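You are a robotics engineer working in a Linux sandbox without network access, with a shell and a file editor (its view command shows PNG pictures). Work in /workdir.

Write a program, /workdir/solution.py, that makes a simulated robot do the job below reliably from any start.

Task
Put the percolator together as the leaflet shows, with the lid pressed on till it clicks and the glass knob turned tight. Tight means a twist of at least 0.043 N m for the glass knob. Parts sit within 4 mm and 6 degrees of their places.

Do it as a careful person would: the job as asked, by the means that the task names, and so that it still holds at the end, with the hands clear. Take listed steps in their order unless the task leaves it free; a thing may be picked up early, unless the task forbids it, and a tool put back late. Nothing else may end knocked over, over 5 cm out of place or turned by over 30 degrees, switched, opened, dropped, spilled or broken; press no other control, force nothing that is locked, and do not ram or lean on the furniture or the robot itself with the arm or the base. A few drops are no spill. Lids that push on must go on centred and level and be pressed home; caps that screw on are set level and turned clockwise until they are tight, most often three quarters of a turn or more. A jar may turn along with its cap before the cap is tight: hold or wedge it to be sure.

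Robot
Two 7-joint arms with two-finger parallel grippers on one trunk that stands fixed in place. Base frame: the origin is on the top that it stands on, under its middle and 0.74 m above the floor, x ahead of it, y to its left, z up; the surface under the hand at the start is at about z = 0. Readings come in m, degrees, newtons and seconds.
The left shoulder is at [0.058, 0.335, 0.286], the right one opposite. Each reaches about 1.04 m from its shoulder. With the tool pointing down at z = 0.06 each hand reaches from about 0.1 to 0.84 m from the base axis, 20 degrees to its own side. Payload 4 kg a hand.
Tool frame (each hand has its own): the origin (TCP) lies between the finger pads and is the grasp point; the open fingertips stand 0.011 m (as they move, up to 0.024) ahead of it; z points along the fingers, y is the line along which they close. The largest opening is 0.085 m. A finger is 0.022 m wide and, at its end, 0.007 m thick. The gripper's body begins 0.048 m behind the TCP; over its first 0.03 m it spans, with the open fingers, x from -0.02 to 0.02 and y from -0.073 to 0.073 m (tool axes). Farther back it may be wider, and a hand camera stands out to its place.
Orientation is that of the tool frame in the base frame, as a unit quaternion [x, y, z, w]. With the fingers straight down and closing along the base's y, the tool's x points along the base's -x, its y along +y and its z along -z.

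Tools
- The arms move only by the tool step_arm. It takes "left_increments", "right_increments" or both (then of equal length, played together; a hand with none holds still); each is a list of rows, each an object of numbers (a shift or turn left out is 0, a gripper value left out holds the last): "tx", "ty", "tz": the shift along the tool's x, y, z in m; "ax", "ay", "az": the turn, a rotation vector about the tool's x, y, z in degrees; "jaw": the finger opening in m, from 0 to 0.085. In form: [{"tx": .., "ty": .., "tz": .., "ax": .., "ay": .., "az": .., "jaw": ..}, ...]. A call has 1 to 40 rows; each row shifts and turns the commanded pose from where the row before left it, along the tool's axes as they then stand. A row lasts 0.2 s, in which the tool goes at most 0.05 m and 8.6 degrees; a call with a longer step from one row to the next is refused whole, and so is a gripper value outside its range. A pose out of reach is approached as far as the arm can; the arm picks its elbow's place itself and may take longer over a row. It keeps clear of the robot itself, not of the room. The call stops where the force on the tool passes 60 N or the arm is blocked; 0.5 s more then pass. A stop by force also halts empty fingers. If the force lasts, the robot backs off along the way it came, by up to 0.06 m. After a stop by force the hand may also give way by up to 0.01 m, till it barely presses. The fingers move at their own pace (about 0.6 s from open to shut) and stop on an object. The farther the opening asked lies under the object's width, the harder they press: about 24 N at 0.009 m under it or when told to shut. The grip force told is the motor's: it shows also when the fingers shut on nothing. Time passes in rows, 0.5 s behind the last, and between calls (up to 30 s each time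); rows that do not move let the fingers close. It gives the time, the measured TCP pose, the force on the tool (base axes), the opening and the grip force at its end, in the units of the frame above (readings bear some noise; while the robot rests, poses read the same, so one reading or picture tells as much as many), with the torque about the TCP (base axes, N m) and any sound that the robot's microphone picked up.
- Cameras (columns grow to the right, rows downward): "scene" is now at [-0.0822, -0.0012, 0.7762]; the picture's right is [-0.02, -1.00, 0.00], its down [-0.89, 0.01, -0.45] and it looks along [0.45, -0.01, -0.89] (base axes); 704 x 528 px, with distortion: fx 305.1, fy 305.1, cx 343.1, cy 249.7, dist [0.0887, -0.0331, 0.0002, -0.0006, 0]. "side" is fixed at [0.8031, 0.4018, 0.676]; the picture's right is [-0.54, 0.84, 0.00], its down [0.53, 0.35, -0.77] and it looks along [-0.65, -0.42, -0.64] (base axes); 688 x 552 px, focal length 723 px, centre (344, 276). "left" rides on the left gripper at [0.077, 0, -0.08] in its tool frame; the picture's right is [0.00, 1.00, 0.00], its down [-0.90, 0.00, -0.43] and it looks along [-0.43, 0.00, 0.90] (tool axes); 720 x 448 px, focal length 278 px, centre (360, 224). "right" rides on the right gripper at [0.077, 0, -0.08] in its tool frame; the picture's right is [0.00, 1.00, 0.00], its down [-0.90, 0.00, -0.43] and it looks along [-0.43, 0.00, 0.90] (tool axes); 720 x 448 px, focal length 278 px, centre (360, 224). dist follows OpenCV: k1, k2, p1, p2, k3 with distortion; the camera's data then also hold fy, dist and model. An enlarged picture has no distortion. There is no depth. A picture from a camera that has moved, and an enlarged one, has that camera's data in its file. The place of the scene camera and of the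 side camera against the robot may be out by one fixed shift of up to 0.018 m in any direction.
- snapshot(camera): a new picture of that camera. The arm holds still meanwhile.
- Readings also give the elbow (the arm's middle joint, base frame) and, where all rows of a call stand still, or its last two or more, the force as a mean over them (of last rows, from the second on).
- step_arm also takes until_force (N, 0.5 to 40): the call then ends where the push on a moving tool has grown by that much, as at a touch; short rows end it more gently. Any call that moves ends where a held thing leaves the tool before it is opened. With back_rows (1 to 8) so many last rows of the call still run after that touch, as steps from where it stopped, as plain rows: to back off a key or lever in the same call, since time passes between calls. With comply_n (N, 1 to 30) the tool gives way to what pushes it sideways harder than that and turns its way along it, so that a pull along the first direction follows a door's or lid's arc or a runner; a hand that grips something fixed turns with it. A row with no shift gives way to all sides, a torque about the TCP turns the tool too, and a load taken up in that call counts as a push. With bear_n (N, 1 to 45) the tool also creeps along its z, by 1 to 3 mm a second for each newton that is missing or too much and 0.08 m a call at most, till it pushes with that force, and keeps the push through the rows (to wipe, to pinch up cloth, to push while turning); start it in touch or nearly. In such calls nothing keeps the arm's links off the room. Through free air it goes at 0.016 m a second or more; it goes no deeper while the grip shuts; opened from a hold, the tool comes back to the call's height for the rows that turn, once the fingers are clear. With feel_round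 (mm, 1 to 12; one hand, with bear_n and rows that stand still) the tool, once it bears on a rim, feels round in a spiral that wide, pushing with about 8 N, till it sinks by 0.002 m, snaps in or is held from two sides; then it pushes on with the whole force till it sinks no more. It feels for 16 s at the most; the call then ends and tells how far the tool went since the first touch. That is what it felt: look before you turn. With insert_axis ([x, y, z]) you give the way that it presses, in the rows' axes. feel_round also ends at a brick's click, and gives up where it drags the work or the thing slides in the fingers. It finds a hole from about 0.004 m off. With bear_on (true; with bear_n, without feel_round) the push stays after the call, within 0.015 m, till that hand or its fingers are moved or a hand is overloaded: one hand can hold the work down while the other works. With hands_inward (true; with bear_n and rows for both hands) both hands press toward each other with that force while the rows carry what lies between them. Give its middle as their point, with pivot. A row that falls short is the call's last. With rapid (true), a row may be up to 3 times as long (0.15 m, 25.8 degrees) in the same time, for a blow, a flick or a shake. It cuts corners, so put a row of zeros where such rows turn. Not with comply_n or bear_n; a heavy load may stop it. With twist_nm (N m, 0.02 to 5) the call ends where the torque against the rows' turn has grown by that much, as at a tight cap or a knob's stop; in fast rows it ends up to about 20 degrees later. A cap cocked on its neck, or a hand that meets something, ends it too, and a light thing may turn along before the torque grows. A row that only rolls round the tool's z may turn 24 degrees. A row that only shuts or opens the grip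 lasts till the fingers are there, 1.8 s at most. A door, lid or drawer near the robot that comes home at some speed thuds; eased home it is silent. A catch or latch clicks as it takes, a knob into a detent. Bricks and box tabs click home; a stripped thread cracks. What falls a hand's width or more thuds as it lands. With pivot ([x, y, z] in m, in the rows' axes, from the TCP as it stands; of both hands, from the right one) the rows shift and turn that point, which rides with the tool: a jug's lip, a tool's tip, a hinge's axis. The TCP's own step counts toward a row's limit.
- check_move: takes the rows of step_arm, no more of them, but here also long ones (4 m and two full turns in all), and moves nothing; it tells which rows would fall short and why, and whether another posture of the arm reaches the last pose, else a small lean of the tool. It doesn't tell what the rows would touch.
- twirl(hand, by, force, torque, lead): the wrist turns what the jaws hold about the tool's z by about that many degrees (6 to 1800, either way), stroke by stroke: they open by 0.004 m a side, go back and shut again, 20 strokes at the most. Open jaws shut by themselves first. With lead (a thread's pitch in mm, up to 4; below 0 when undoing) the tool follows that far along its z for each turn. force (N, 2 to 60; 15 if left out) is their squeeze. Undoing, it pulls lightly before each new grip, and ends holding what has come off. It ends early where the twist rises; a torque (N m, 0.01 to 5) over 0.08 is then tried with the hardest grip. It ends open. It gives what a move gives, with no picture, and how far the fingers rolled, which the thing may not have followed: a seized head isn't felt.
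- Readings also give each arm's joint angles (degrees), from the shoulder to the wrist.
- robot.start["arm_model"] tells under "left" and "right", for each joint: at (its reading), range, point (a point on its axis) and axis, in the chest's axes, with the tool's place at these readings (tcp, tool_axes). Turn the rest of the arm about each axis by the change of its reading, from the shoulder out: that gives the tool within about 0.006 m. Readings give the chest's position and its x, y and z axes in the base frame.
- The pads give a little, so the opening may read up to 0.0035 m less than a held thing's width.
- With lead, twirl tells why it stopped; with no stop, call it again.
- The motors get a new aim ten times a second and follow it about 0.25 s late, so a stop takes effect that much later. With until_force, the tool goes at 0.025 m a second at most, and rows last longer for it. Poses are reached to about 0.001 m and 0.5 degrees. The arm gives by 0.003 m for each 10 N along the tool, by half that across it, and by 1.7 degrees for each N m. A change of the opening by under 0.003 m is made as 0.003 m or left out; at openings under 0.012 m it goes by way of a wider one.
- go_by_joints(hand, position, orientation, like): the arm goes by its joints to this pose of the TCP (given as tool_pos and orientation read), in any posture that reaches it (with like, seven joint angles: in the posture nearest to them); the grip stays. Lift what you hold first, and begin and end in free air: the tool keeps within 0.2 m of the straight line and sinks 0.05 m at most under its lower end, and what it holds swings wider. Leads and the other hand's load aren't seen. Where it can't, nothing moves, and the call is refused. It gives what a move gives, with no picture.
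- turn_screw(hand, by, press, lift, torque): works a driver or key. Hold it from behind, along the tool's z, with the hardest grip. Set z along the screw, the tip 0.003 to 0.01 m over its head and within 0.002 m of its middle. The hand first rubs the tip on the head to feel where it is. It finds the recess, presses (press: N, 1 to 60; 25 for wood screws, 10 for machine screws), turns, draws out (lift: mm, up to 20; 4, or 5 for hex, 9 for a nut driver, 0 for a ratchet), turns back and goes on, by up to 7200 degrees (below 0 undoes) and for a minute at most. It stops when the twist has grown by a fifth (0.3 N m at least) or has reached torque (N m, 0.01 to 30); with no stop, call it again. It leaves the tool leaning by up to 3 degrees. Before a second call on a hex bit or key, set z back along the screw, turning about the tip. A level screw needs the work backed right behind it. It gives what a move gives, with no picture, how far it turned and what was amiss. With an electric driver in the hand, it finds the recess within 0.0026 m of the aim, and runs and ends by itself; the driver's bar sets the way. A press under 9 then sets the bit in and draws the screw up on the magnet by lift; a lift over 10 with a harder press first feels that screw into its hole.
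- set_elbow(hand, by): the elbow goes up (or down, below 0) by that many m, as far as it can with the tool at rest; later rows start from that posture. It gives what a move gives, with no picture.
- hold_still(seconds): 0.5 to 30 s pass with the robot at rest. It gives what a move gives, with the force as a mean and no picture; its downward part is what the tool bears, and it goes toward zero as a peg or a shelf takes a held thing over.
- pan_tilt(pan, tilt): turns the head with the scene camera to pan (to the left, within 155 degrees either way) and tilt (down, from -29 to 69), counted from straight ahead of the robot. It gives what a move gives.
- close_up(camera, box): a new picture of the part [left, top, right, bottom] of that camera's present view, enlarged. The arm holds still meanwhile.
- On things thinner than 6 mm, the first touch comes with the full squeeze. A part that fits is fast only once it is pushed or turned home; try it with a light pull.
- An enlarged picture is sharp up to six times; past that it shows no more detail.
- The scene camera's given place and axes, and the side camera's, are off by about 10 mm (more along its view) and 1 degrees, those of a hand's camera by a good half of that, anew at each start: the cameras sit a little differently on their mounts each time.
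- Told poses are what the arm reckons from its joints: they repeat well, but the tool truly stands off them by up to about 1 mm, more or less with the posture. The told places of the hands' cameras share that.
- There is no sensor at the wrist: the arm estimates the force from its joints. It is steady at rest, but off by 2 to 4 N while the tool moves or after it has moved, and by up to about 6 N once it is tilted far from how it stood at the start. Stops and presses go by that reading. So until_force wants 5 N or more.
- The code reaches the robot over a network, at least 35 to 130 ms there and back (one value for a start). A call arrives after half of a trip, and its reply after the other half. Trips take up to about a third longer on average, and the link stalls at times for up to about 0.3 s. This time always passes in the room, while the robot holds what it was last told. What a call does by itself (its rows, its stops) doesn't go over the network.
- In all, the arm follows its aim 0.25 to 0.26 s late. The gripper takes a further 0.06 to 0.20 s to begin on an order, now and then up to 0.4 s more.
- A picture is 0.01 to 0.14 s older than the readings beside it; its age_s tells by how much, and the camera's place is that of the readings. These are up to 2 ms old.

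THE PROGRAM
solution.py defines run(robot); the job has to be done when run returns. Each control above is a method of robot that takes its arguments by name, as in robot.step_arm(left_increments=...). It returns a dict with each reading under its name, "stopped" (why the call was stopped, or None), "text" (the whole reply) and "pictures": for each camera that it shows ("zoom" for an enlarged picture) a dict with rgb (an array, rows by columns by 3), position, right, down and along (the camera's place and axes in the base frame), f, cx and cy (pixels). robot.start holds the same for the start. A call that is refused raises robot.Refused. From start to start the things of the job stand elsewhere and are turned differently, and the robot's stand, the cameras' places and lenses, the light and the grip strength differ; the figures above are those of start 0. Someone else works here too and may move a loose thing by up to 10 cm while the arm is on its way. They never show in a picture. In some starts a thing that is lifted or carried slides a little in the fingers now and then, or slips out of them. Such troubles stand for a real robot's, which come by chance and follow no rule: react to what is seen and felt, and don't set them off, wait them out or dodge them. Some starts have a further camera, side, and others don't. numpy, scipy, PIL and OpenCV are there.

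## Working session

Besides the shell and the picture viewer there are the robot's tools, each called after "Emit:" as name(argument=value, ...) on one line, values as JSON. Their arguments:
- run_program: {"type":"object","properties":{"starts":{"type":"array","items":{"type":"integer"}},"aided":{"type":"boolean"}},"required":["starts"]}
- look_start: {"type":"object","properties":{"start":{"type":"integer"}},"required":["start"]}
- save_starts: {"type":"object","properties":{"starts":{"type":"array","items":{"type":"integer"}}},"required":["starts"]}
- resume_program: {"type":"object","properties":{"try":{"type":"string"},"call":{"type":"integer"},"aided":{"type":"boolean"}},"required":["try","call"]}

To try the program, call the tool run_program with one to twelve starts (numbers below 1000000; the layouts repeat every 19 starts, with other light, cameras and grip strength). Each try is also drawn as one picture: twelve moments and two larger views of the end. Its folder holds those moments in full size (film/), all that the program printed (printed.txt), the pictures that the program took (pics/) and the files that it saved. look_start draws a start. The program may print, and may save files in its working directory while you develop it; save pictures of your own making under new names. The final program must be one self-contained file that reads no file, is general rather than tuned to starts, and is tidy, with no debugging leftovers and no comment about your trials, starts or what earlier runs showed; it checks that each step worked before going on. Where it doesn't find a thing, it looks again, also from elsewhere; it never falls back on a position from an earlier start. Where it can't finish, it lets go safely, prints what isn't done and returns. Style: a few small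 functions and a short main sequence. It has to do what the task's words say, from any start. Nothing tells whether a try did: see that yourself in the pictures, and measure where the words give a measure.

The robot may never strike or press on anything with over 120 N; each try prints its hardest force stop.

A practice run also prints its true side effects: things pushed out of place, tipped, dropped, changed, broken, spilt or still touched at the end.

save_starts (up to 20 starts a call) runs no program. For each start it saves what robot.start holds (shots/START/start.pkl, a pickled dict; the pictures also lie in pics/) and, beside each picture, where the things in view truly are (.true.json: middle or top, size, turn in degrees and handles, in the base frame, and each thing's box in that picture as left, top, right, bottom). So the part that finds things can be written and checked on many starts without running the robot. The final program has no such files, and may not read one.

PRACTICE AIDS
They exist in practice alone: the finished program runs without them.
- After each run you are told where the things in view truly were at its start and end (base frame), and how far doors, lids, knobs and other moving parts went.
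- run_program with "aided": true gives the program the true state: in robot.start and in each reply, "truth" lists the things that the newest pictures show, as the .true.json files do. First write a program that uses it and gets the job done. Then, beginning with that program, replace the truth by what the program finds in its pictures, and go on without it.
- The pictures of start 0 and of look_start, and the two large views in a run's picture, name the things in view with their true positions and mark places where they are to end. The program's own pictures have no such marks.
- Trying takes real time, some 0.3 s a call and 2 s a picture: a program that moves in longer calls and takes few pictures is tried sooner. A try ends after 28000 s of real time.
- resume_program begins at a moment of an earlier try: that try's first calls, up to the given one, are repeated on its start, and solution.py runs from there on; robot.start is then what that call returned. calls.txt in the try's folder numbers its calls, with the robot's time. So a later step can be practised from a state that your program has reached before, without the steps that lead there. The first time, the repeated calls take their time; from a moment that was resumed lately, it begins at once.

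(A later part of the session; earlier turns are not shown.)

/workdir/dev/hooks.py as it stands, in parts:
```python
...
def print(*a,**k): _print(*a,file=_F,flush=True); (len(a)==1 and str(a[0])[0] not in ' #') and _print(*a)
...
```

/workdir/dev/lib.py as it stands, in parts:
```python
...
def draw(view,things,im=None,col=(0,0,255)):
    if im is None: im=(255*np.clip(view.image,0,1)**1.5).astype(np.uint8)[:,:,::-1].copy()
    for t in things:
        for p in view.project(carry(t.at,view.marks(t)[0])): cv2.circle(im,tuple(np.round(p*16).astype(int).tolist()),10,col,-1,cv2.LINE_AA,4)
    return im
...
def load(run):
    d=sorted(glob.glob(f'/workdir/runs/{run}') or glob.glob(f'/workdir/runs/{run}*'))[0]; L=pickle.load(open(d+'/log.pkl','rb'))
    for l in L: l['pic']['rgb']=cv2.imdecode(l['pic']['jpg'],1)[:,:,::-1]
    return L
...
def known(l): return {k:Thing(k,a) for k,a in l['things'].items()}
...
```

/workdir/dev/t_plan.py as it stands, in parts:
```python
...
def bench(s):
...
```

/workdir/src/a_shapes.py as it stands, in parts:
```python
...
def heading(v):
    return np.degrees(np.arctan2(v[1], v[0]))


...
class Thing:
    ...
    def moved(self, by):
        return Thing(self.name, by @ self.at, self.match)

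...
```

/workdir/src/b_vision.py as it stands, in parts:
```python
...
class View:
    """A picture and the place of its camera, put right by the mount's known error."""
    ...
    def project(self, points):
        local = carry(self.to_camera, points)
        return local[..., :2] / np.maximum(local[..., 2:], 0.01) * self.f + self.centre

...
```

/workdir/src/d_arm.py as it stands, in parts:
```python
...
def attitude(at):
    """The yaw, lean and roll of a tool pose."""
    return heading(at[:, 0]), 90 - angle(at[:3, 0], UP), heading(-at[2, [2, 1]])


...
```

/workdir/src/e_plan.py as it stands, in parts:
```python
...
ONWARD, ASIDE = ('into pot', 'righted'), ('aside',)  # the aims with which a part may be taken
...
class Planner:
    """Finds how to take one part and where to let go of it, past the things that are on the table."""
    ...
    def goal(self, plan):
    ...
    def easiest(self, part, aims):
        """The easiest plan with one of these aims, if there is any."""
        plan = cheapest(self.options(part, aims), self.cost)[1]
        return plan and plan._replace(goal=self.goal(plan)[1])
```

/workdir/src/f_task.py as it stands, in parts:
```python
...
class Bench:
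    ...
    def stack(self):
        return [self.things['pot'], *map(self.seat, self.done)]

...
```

```bash
cd /workdir/dev && export OMP_NUM_THREADS=1 OPENBLAS_NUM_THREADS=1 && cat > t_re.py <<'E'
from t_plan import *
run,i=sys.argv[1],int(sys.argv[2]); s=int(run.split('start')[1])
L=load(run); S=pickle.load(open(f'/workdir/runs/{run}/states.pkl','rb')); b=bench(s%19)
print('old places',len(b.places)); b.things=known(L[i]); b.done=L[i]['done']
for k in sorted(S)[:5]: print(k,len(S[k]['places']))
b.places=S[int(sys.argv[3])]['places']; print([(round(float(c)),p[:2].round(2).tolist()) for c,p in b.places])
print({k:(t.middle[:2].round(2).tolist(),round(float(t.match),2)) for k,t in b.things.items()})
name='stem'
for k in range(5):
    P=Planner(name,b.arms,b.stack(),b.places,b.obstacles); t0=time.time()
    p=P.easiest(b.things[name],ONWARD) or P.easiest(b.things[name],ASIDE)
    if not p: print('NONE'); break
    new=p.part.moved(p.goal@inv(p.grasp)); print(p.aim,p.arm.name,np.round(attitude(p.grasp)),np.round(attitude(p.goal)),new.middle.round(2),round(heading(new.axis)),sum(P.leads_on.values()),len(P.leads_on),f'{time.time()-t0:.0f}s')
    if p.aim=='into pot': break
    b.things[name]=new
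v=View([l for l in L[:i] if l['cam']=='scene' and l['pic']['f']<400][-1]['pic']); im=draw(v,b.things.values())
for c,p in b.places: cv2.circle(im,tuple(v.project(p).astype(int).tolist()),3,(0,255,0),-1)
cv2.imwrite('/workdir/w/a.png',cv2.resize(im,None,fx=1.5,fy=1.5))
E
python3 t_re.py 027_start63 51 125
```

```text
old places 81
0 0
53 89
68 89
82 89
125 88
[(37, [0.2, -0.35]), (42, [0.25, -0.35]), (46, [0.3, -0.35]), (48, [0.35, -0.35]), (53, [0.4, -0.35]), (23, [0.2, -0.3]), (27, [0.25, -0.3]), (30, [0.3, -0.3]), (34, [0.35, -0.3]), (38, [0.4, -0.3]), (41, [0.45, -0.3]), (45, [0.5, -0.3]), (52, [0.55, -0.3]), (57, [0.6, -0.3]), (21, [0.2, -0.25]), (19, [0.25, -0.25]), (18, [0.3, -0.25]), (18, [0.35, -0.25]), (20, [0.4, -0.25]), (25, [0.45, -0.25]), (28, [0.5, -0.25]), (33, [0.55, -0.25]), (41, [0.6, -0.25]), (47, [0.65, -0.25]), (52, [0.7, -0.25]), (55, [0.75, -0.25]), (65, [1.05, -0.25]), (25, [0.4, -0.2]), (16, [0.45, -0.2]), (15, [0.5, -0.2]), (16, [0.55, -0.2]), (20, [0.6, -0.2]), (44, [0.65, -0.2]), (58, [1.05, -0.2]), (68, [1.1, -0.2]), (14, [0.45, -0.15]), (14, [0.5, -0.15]), (15, [0.55, -0.15]), (17, [0.6, -0.15]), (60, [1.0, -0.15]), (53, [1.05, -0.15]), (63, [1.1, -0.15]), (47, [0.25, -0.1]), (14, [0.45, -0.1]), (55, [1.0, -0.1]), (49, [1.05, -0.1]), (61, [1.1, -0.1]), (44, [0.25, -0.05]), (32, [0.45, -0.05]), (34, [0.75, -0.05]), (55, [1.0, -0.05]), (49, [1.05, -0.05]), (60, [1.1, -0.05]), (10, [0.2, -0.0]), (31, [0.25, -0.0]), (33, [0.45, -0.0]), (34, [0.5, -0.0]), (45, [0.55, -0.0]), (59, [1.0, -0.0]), (51, [1.05, -0.0]), (62, [1.1, -0.0]), (29, [0.45, 0.05]), (26, [0.5, 0.05]), (32, [0.55, 0.05]), (64, [1.0, 0.05]), (55, [1.05, 0.05]), (65, [1.1, 0.05]), (25, [0.45, 0.1]), (24, [0.5, 0.1]), (27, [0.55, 0.1]), (59, [1.05, 0.1]), (27, [0.25, 0.15]), (40,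 [0.75, 0.15]), (24, [0.8, 0.15]), (36, [0.85, 0.15]), (54, [0.9, 0.15]), (64, [1.05, 0.15]), (17, [0.2, 0.2]), (37, [0.25, 0.2]), (44, [0.85, 0.2]), (62, [0.9, 0.2]), (19, [0.2, 0.25]), (31, [0.25, 0.25]), (53, [0.5, 0.25]), (26, [0.2, 0.3]), (44, [0.25, 0.3]), (37, [0.2, 0.35]), (34, [0.25, 0.35])]
{'leaflet': ([0.5, 0.27], 0.0), 'pot': ([0.53, 0.02], 0.0), 'fittings': ([0.53, 0.02], 0.0), 'basket': ([0.31, -0.05], 0.0), 'lid': ([0.86, -0.07], 0.0), 'filter': ([0.19, -0.1], 0.0), 'spreader': ([0.29, -0.04], 0.0), 'knob': ([0.7, 0.16], 0.0), 'spring': ([0.36, 0.06], 0.0), 'stem': ([0.21, 0.1], 0.0)}
aside right [151. -21.   0.] [  0. -19.   0.] [ 0.6  -0.2   0.02] 0 24 24 20s
righted right [  0. -29.   0.] [ 0. 70. -0.] [ 0.6  -0.2   0.07] 0 0 0 1s
into pot right [15. -0.  0.] [30.  0. -0.] [0.53 0.02 0.08] 43 0 0 0s
```

View /workdir/w/a.png

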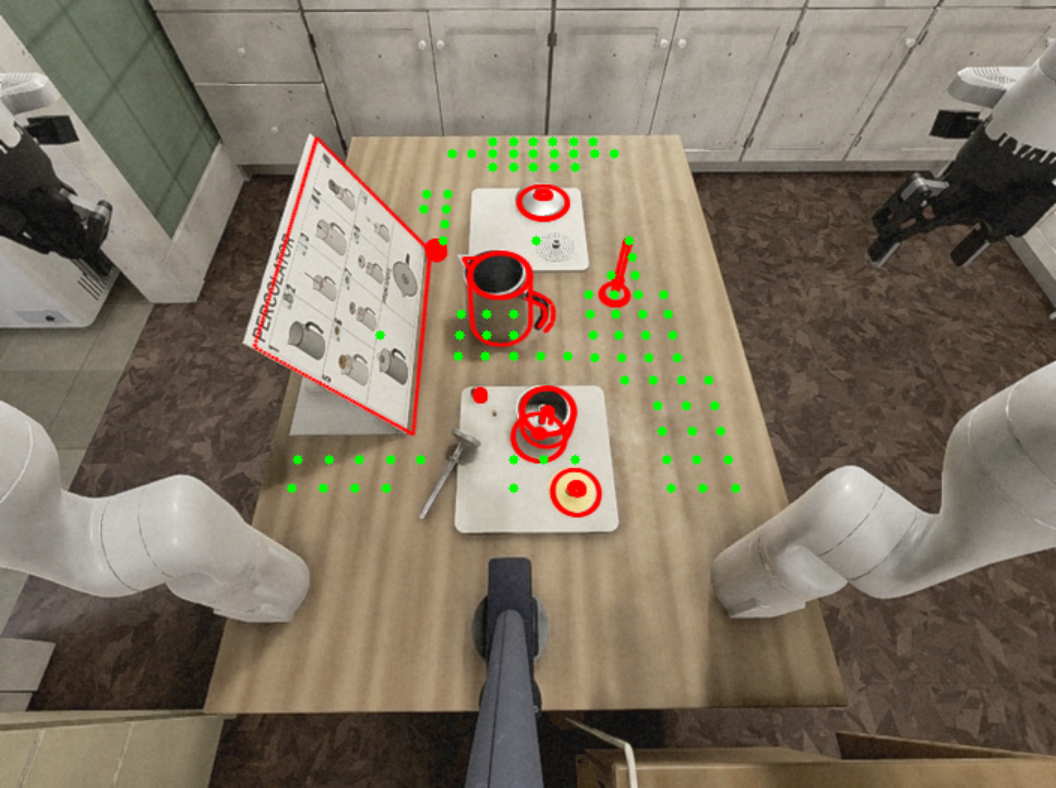

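```bash
cd /workdir; ls; ls runs | tail -20; wc -l src/*.py; grep -n "CHECK\|choose\|NONE\|aside" runs/027_start63/dev.txt | head -80
```

```text
dev
pics
runs
shots
solution.py
src
start0
w
025_start64
025_start65
025_start66
025_start71
026_start59
026_start62
026_start63
026_start66
026_start69
026_start70
026_start74
026_start78
027_start63
027_start78
027_start82
027_start83
027_start84
027_start85
027_start86
027_start87
  226 src/a_shapes.py
  230 src/b_vision.py
  167 src/c_search.py
  190 src/d_arm.py
  176 src/e_plan.py
  415 src/f_task.py
 1404 total
21: choose[29] left grasp [-66.0, 0.0, 0.0] goal [534.0, 24.0, 143.0] [-30.0, 0.0, -0.0] into pot band 0
23: choose[31] left grasp [-67.0, -0.0, -0.0] goal [534.0, 24.0, 143.0] [-30.0, 0.0, -0.0] into pot band 0
28: choose[32] left grasp [-45.0, -0.0, -0.0] goal [534.0, 24.0, 143.0] [-30.0, 0.0, -0.0] into pot band 0
30: choose[34] right grasp [47.0, 0.0, -0.0] goal [534.0, 24.0, 143.0] [30.0, 0.0, -0.0] into pot band 0
45: choose[48] right grasp [153.0, -20.0, 0.0] goal [562.0, -200.0, 36.0] [0.0, -19.0, -0.0] aside band 2
47: choose[50] right grasp [151.0, -21.0, 0.0] goal [562.0, -200.0, 36.0] [0.0, -19.0, 0.0] aside band 2
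51: choose[51] right grasp [0.0, 1.0, 0.0] goal [655.0, -200.0, 26.0] [0.0, 1.0, 0.0] aside band 0
53:   CHECK right hand would fall short: row 12, 20 (row 12: joint 6 at its end (1 is at the shoulder); short by 0.001 m and 3.0 degrees; another posture of the arm reaches the last pose)
54:   CHECK right hand would fall short: row 12, 20 (row 12: joint 6 at its end (1 is at the shoulder); short by 0.001 m and 3.0 degrees; another posture of the arm reaches the last pose)
55:   CHECK right hand would fall short: row 12, 20 (row 12: joint 6 at its end (1 is at the shoulder); short by 0.001 m and 3.0 degrees; another posture of the arm reaches the last pose)
56:   CHECK right hand would fall short: row 12, 20 (row 12: joint 6 at its end (1 is at the shoulder); short by 0.001 m and 3.0 degrees; another posture of the arm reaches the last pose)
57: choose[53] NONE
75: choose[105] left grasp [-3.0, 41.0, 0.0] goal [444.0, -239.0, 27.0] [-60.0, 41.0, 0.0] aside band 1
91: choose[119] left grasp [-102.0, 59.0, 0.0] goal [204.0, 143.0, 72.0] [-60.0, -40.0, -0.0] righted band 1
93:   CHECK right hand would fall short: row 20 (row 20: joint 6 at its end (1 is at the shoulder); short by 0.018 m and 1.0 degrees; another posture of the arm reaches the last pose)
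94:   CHECK right hand would fall short: row 20 (row 20: joint 6 at its end (1 is at the shoulder); short by 0.018 m and 1.0 degrees; another posture of the arm reaches the last pose)
95:   CHECK right hand would fall short: row 20 (row 20: joint 6 at its end (1 is at the shoulder); short by 0.018 m and 1.0 degrees; another posture of the arm reaches the last pose)
96:   CHECK right hand would fall short: row 20 (row 20: joint 6 at its end (1 is at the shoulder); short by 0.018 m and 1.0 degrees; another posture of the arm reaches the last pose)
97: choose[121] NONE
112: choose[143] left grasp [4.0, -32.0, 0.0] goal [439.0, -181.0, 129.0] [-60.0, 70.0, -0.0] righted band 0
114: choose[145] left grasp [2.0, -33.0, 0.0] goal [439.0, -181.0, 129.0] [-60.0, 70.0, -0.0] righted band 0
132: choose[201] left grasp [-3.0, 41.0, 0.0] goal [444.0, -239.0, 27.0] [-60.0, 41.0, 0.0] aside band 1
151: choose[257] left grasp [-3.0, 41.0, 0.0] goal [444.0, -239.0, 27.0] [-60.0, 41.0, 0.0] aside band 1
166: choose[283] left grasp [3.0, -31.0, 0.0] goal [439.0, -181.0, 129.0] [-60.0, 70.0, -0.0] righted band 0
```

```bash
cd /workdir; cat src/d_arm.py src/e_plan.py
```

```text
# ---------------------------------------------------------------- arms

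DOWN = pose(roll=180)
UPPER_ARM, FOREARM, HAND = 0.421, 0.314, 0.31
REACH = 0.71  # from the shoulder to the wrist
CRUISE = 0.22  # height of the tool over the table when it goes about
AT_HOME = [-23, -3, 0, 98, 0, 85, 23]  # the joint angles of a parked arm


class Trouble(Exception):
    """A step did not work."""


class OutOfReach(Trouble):
    """An arm stayed short of where it was sent."""


def tool_pose(place, yaw=0., lean=0., roll=0.):
    """A hand that points down with its camera toward the yaw, and is then leant so that the camera rises."""
    return pose(place, yaw) @ DOWN @ pose(pitch=lean, roll=roll)


def attitude(at):
    """The yaw, lean and roll of a tool pose."""
    return heading(at[:, 0]), 90 - angle(at[:3, 0], UP), heading(-at[2, [2, 1]])


def raised(at, by):
    return pose(UP * by) @ at


def aloft(at, height=CRUISE):
    return raised(at, max(0, height - at[2, 3]))


def gap_between(a, b):
    """How far two poses lie apart, with a degree counted as 2 mm."""
    return norm(a[:3, 3] - b[:3, 3]) + 0.002 * np.degrees(Rotation.from_matrix(a[:3, :3].T @ b[:3, :3]).magnitude())


def rows_through(poses):
    steps = [inv(a) @ b for a, b in pairwise(poses)]
    rows = [np.r_[step[:3, 3], Rotation.from_matrix(step[:3, :3]).as_rotvec(degrees=True)] for step in steps]
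    return [dict(zip(('tx', 'ty', 'tz', 'ax', 'ay', 'az'), row.tolist())) for row in rows]


def room(at, opening, points, held=None):
    """The least distance from the hand, and from what it holds, to any of the points."""
    points = points[norm(points - at[:3, 3] + 0.08 * at[:3, 2], axis=1) < 0.28]
    solids = [Hand(at, opening)] + ([held.moved(at)] if held else [])
    return min(solid.distance(points).min(initial=1) for solid in solids)


def close_up(robot, camera, full, point, radius):
    """An enlarged picture round a point of the camera's full view."""
    size = np.array(full.open.shape[::-1])
    half = np.clip(2 * radius / full.pixel(point) / size[1], 1 / 6, 1) * size / 2
    middle = np.clip(full.project(point), half, size - half)
    return robot.close_up(camera=camera, box=np.r_[middle - half, middle + half].round().tolist())['pictures']['zoom']


class Arm:
    def __init__(self, robot, name, side):
        self.robot, self.name, self.side = robot, name, side
        self.shoulder = np.array([0.058, 0.335 * side, 0.286])
        self.home = tool_pose((0.33, 0.45 * side, 0.37))
        self.mount, self.clicked = np.eye(4), False
        self.held = None  # the part in the fingers, in the tool's frame
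        self.lost = None  # a part that has slipped out of them, where it did so
        self.tried = []  # grasps and goals that have not got the present part in
        self.read(robot.start)
        self.first_at, self.first_view = self.at, View(robot.start['pictures'][name])

    def read(self, reply):
        self.at = pose(reply[self.name + '_tool_pos'])
        self.at[:3, :3] = Rotation.from_quat(reply[self.name + '_orientation']).as_matrix()
        self.opening = reply[self.name + '_gripper_width']
        self.joints = np.array(reply[self.name + '_joint angles'])
        self.clicked |= any(sound in line for line in reply['text'].splitlines() if line.startswith('heard')
                            for sound in ('snap', 'click'))

    def wrist(self, at):
        return at[:3, 3] - HAND * at[:3, 2] - self.shoulder

    def strain(self, at):
        """Grows from 0 toward the limits of reach, and is infinite beyond them."""
        wrist = self.wrist(at)
        span, twist = norm(wrist), abs(wrap(heading(at[:, 0]) - heading(wrist)))
        from_other_arm = np.hypot(wrist[0], wrist[1] + 2 * self.shoulder[1])
        low = wrist[2] < -0.02  # Then the elbow swings out to the side, where other furniture may stand.
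        if (not 0.27 < span < REACH or wrist[0] < 0.03 or twist > 135 or from_other_arm < 0.19
                or low and self.side * wrist[1] > 0.2):
            return np.inf
        at_wrist, at_shoulder = (np.degrees(np.arccos((span ** 2 + near ** 2 - far ** 2) / (2 * span * near)))
                                 for near, far in ((FOREARM, UPPER_ARM), (UPPER_ARM, FOREARM)))
        bend = angle(pose(yaw=heading(wrist), pitch=at_wrist + angle(wrist, UP) - 90)[:3, 0], at[:3, 2])
        swing = low * max(0, 54 + at_shoulder - angle(wrist, self.shoulder * [0, 1, 0]))
        return twist / 40 + 300 * max(0, 0.3 - span, span - 0.67) + max(0, bend - 100) + swing if bend < 112 else np.inf

    def way(self, start, goal, stride):
        """The poses from start to goal, turning the way round that the last joint allows."""
        ends = []
        for at, twist in ((start, -self.side * self.joints[6] * (start is self.at)), (goal, 0)):
            (yaw, lean, roll), ahead = attitude(at), heading(self.wrist(at)) + twist
            ends.append(np.r_[at[:3, 3], ahead + wrap(yaw - ahead), lean, roll])
        change = ends[1] - ends[0]
        count = int(max(norm(change[:3]) / stride, abs(change[3:]).sum() / 7)) + 1
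        return [tool_pose(stance[:3], *stance[3:]) for stance in np.linspace(*ends, count + 1)]

    def step(self, rows, **options):
        """Plays the rows, and tells whether they ran to their end."""
        width = self.opening
        for first in range(0, len(rows), 40):
            reply = self.robot.step_arm(**{self.name + '_increments': rows[first:first + 40]}, **options)
            self.read(reply)
            if self.held and (self.opening < width - 0.004 or 'left the tool' in (reply['stopped'] or '')):
                self.lost, self.held, self.tried = self.held.moved(self.at), None, []
                raise Trouble(f'the {self.lost.name} left the fingers')
            if reply['stopped']:
                return False
        return True

    def reaches(self, stops):
        """Whether the robot itself holds that the arm can go through these poses."""
        poses = [self.at]
        for stop in stops:
            way = self.way(poses[-1], stop, 0.04)
            poses += [way[len(way) * k // 4] for k in (1, 2, 3)] + [stop]
        return 'fall short' not in self.robot.check_move(**{self.name + '_increments': rows_through(poses)})['text']

    def move(self, goal, stride=0.04, **options):
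        return self.step(rows_through(self.way(self.at, goal, stride)), **options)

    def go(self, goal):
        for _ in range(3):
            if gap_between(self.at, goal) < 0.008:
                return
            if not self.move(goal):
                raise Trouble(f'the {self.name} arm met something')
        if gap_between(self.at, goal) > 0.02:
            raise OutOfReach(f'the {self.name} arm fell short')

    def lower(self, goal):
        """Goes gently to the goal, or till something is touched."""
        if self.move(goal, 0.005, until_force=8) and gap_between(self.at, goal) > 0.012:
            raise OutOfReach(f'the {self.name} arm fell short')

    def travel(self, goal, points):
        """Up, across at the lowest height that is clear of the points, and down."""
        def legs(height):
            return aloft(self.at, height), aloft(goal, height)

        def clearance(height):
            across = self.way(*legs(height), 0.02)[1:-1]
            return min([0.025] + [room(at, self.opening, points, self.held) for at in across])

        if gap_between(*legs(1)) > 0.02:
            least, *higher = np.arange(np.clip(goal[2, 3], CRUISE, 0.3), 0.45, 0.04)
            heights = [least] + [z for z in higher if all(norm(self.wrist(at)) < REACH for at in legs(z))]
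            for at in legs(next((z for z in heights if clearance(z) >= 0.025), 0) or max(heights, key=clearance)):
                self.go(at)
        self.go(goal)

    def park(self, points):
        """Goes home, and there brings the joints back to the middle of their ranges."""
        with suppress(OutOfReach):
            self.travel(self.home, points)
        if abs(self.joints - AT_HOME).max() > 30:
            self.go(aloft(self.at, 0.35))
            place, turn = self.home[:3, 3].tolist(), Rotation.from_matrix(self.home[:3, :3]).as_quat().tolist()
            self.read(self.robot.go_by_joints(hand=self.name, position=place, orientation=turn, like=AT_HOME))

    def jaw(self, opening):
        self.held = None
        self.step([{'jaw': min(opening, 0.085)}])

    def look(self, point, radius):
        """A view round the point, with the hand itself left out."""
        picture = close_up(self.robot, self.name, self.first_view, carry(self.first_at @ inv(self.at), point), radius)
        return View(picture, self.mount).cover([Hand(self.at, self.opening)])

    def check_grip(self):
        """Measures where the held part sits in the fingers, in which it may have slid."""
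        part = self.held.moved(self.at)
        view = self.look(part.middle, 1.3 * part.size + 0.008)
        part = fit(part, [view], (1.6, 0.5, 3, 0.5, 2, 0), 0.0015, 0.009, frame=self.at)
        if part.match > 0.3:
            self.held = part.moved(inv(self.at))


# ---------------------------------------------------------------- planning

# Each part is centred on what it goes onto, its foot ends at the seat, and it may come to rest that much short of it.
Part = namedtuple('Part', 'onto seat short')
PARTS = {
    'stem': Part('pot', 0.004, 0.012),
    'spring': Part('stem', 0.048, 0.01),
    'basket': Part('stem', 0.066, 0.006),
    'filter': Part('basket', 0.070, 0.006),
    'spreader': Part('stem', 0.116, 0.006),
    'lid': Part('pot', 0.122, 0.005),
    'knob': Part('lid', 0.144, 0.004),
}
# A part is gripped on a band of this width, at this height over its foot and this far behind the fingertips.
# It goes into the pot by its first band. The others (those with a roll are end to end) serve when it has fallen over.
Band = namedtuple('Band', 'width height depth roll', defaults=[0])
BANDS = {
    'stem': [Band(0.0088, 0.127, 0.012), Band(0.0088, 0.065, 0.012), Band(0.0088, 0.028, 0.012)],
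    'spring': [Band(0.0138, 0.011, 0.004), Band(0.0177, 0.009, 0.005, 90)],
    'basket': [Band(0.0134, 0.037, 0.012), Band(0.0822, 0.018, 0.012), Band(0.05, 0.025, -0.022, 90)],
    'filter': [Band(0.0214, 0.010, 0.006), Band(0.0722, 0.001, 0.008)],
    'spreader': [Band(0.0172, 0.009, 0.005)],
    'lid': [Band(0.0298, 0.023, 0.003)],
    'knob': [Band(0.0328, 0.017, 0.005), Band(0.0312, 0.0156, 0.008, 90)],
}
TIPPED = {'basket': [40], 'filter': [70]}  # tilts from which a part drops onto its foot by itself
LEANS = (-41, 71)  # the leans of the hand that are considered
BOARD = 0.008  # the thickness of the boards on which the parts are laid out
ONWARD, ASIDE = ('into pot', 'righted'), ('aside',)  # the aims with which a part may be taken
Plan = namedtuple('Plan', 'arm part band slant grasp aim goal')


def gape(band):
    return min(band.width + 0.016, 0.085)


def post(x, y, radius, low, high):
    return np.vstack([ring(radius, z, 24)[0] + [x, y, 0] for z in np.arange(low, high, 0.02)])


def cheapest(options, extra):
    """Of the (cost, option) pairs, the one that costs least with its extra cost added."""
    least = np.inf, None
    for cost, option in sorted(options, key=lambda pair: pair[0]):
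        if cost < least[0] and (cost := cost + extra(option)) < least[0]:
            least = cost, option
    return least


def grasp_on(part, band, slant):
    """The tool pose that grips the part at this slant to its axis, with the fingertips off the part and the table."""
    depth = abs(np.cos(np.radians(slant))) * band.depth + abs(np.sin(np.radians(slant))) * 0.008
    at = part.at @ tool_pose(UP * band.height, 0, slant, band.roll) @ pose(UP * (depth - fingertip(band.width)))
    corners = list(product((-0.011, 0.011), (-band.width / 2 - 0.004, band.width / 2 + 0.004), [fingertip(band.width)]))
    floor = part.points()[:, 2].min()
    for lift in np.arange(0, 0.012, 0.001):
        tips = carry(raised(at, lift), corners)
        if min(part.distance(tips).min(), tips[:, 2].min() - floor) > 0.0015:
            break
    return raised(at, lift)


def grasps(part, band):
    """All grasps that close about level, each as its slant, the part turned to face it, and the tool pose."""
    part = lying(part.name, part.middle, heading(part.axis), part.tilt)
    for turn, slant in product(range(0, 360, 15), range(-180, 180, 180 if band.roll else 10)):
        _, lean, roll = attitude(part.at @ tool_pose(UP, turn, slant, band.roll))
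        if LEANS[0] < lean < LEANS[1] and abs(roll) < 12:
            turned = Thing(part.name, part.at @ pose(yaw=turn))
            yield slant, turned, grasp_on(turned, band, slant)


def aligned(at, held, foot):
    """The tool pose next to the given one in which the held part stands upright on this point."""
    part = held.moved(at)
    return pose(foot) @ nudge([0, 0, 0, *np.cross(part.axis, UP)]) @ pose(-part.foot) @ at


def viewpoint(at, held, foot):
    """A pose in which the camera sees past the held part, straight down onto the point."""
    back = unit(at[:3, 0] * [1, 1, 0]) * max(held.radius + 0.018, 0.05)
    return aligned(at, held, foot - back + UP * 0.025)


def hover(arm, grasp):
    """A pose from which to look down on a grasp, leant as little as the reach allows."""
    place = aloft(raised(grasp, 0.1))[:3, 3]
    poses = [tool_pose(place, heading(grasp[:, 0]), lean) for lean in (0, 10, -10, 20, -20, 30, -30, 40)]
    return next((at for at in poses if arm.strain(at) < np.inf), poses[0])


def effort(arm, at):
    """How little a pose suits the arm, the more so if it has been tried in vain."""
    tried = sum(2 + 15 * (gap_between(at, other) < 0.09) for other in arm.tried)
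    return arm.strain(at) + 40 * max(0, -arm.side * at[1, 3]) + tried


def crowding(arm, at, band, points, part, others=()):
    """The cost of coming straight down to the part past the points, and of the other poses that go with that."""
    column = [raised(at, z) for z in (0, 0.012, 0.025, 0.06, 0.1, 0.15)]
    strain = max(arm.strain(other) for other in (column[3], *others))
    if (strain == np.inf or Hand(at, gape(band)).lowest() < BOARD + 0.001
            or any(room(other, gape(band), part.points()) < 0 for other in column[:4])):
        return np.inf
    least = min(room(other, gape(band), points) for other in (*column, *others))
    return strain / 2 + 1200 * max(0, 0.02 - least) if least > 0.003 else np.inf


class Planner:
    """Finds how to take one part and where to let go of it, past the things that are on the table."""

    def __init__(self, name, arms, stack, places, obstacles):
        self.arms, self.stack, self.goals, self.leads_on = arms, stack, {}, {}
        self.points = {arm: obstacles(arm, name) for arm in arms}
        self.round_pot = {arm: obstacles(arm, name, 'pot') for arm in arms}
        taken = KDTree(self.points[arms[0]][:, :2])
        self.places = [(cost + 8 / (taken.query(place[:2])[0] + 0.04), place) for cost, place in places]

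    def in_pot(self, arm, held, band):
        """The cost and the tool pose for letting go of the part in the pot, as deep as the hand has room."""
        inner = np.vstack([[thing.top] if thing.name == 'stem' else thing.points() for thing in self.stack])
        seat = self.stack[0].foot + UP * PARTS[held.name].seat
        entry = self.stack[0].foot + UP * max(thing.top[2] for thing in self.stack)
        for drop in np.arange(0, 0.046, 0.002):
            goals = [pose(seat + UP * drop, yaw) @ inv(held.at) for yaw in range(0, 360, 30)]
            if room(goals[0], gape(band), inner) > 0.005:
                return cheapest([(300 * drop + effort(arm, at), at) for at in goals], lambda at: crowding(
                    arm, at, band, self.round_pot[arm], held.moved(at), [viewpoint(at, held, entry)]))
        return np.inf, None

    def on_table(self, arm, held, band, tilts):
        """The cost and the tool pose for setting the part down within these tilts, where it can well be taken again."""
        goals = []
        for (tilt, height), side in product(rests(held.name, TIPPED), (1, -1)):
            rest = lying(held.name, UP * height, 0, side * tilt).at @ pose(yaw=band.roll) @ inv(held.at)
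            _, lean, roll = attitude(rest)
            if tilts[0] < tilt < tilts[1] and LEANS[0] < lean < LEANS[1] and abs(roll) < 3:
                goals += [(tilt + cost + effort(arm, at), at) for cost, place in self.places
                          for yaw in range(0, 360, 30) for at in [pose(place, yaw) @ rest]]

        def extra(at):
            part = held.moved(at)
            cost, key = crowding(arm, at, band, self.points[arm], part), tuple(np.round(part.at[:3, 2:] * 50).flat)
            if cost < np.inf and part.tilt > 80 and key not in self.leads_on:
                self.leads_on[key] = any(self.cost(plan) < np.inf for _, plan in self.options(part, ONWARD))
            return cost + 60 * (not self.leads_on.get(key, True))

        return cheapest(goals, extra)

    def goal(self, plan):
        arm, part, band, slant, grasp, aim, _ = plan
        if (key := (arm, band, slant, aim, round(part.tilt / 10))) not in self.goals:
            held = part.moved(inv(grasp))
            tilts = (-1, part.tilt - 20) if aim == 'righted' else (part.tilt - 20, part.tilt + 20)
            place = self.in_pot if aim == 'into pot' else partial(self.on_table, tilts=tilts)
            self.goals[key] = place(arm, held, band)
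        return self.goals[key]

    def options(self, part, aims):
        for arm, band in product(self.arms, BANDS[part.name][:None if part.tilt > 30 else 1]):
            for (slant, turned, grasp), aim in product(grasps(part, band), aims):
                if aim != 'into pot' or band == BANDS[part.name][0] and abs(slant) <= 40:
                    cost = effort(arm, grasp) + (abs(slant) if aim == 'into pot' else 100)
                    yield cost, Plan(arm, turned, band, slant, grasp, aim, None)

    def cost(self, plan):
        arm, grasp = plan.arm, plan.grasp
        cost = crowding(arm, grasp, plan.band, self.points[arm], plan.part, [hover(arm, grasp)])
        return cost + self.goal(plan)[0] if cost < np.inf else cost

    def easiest(self, part, aims):
        """The easiest plan with one of these aims, if there is any."""
        plan = cheapest(self.options(part, aims), self.cost)[1]
        return plan and plan._replace(goal=self.goal(plan)[1])
```

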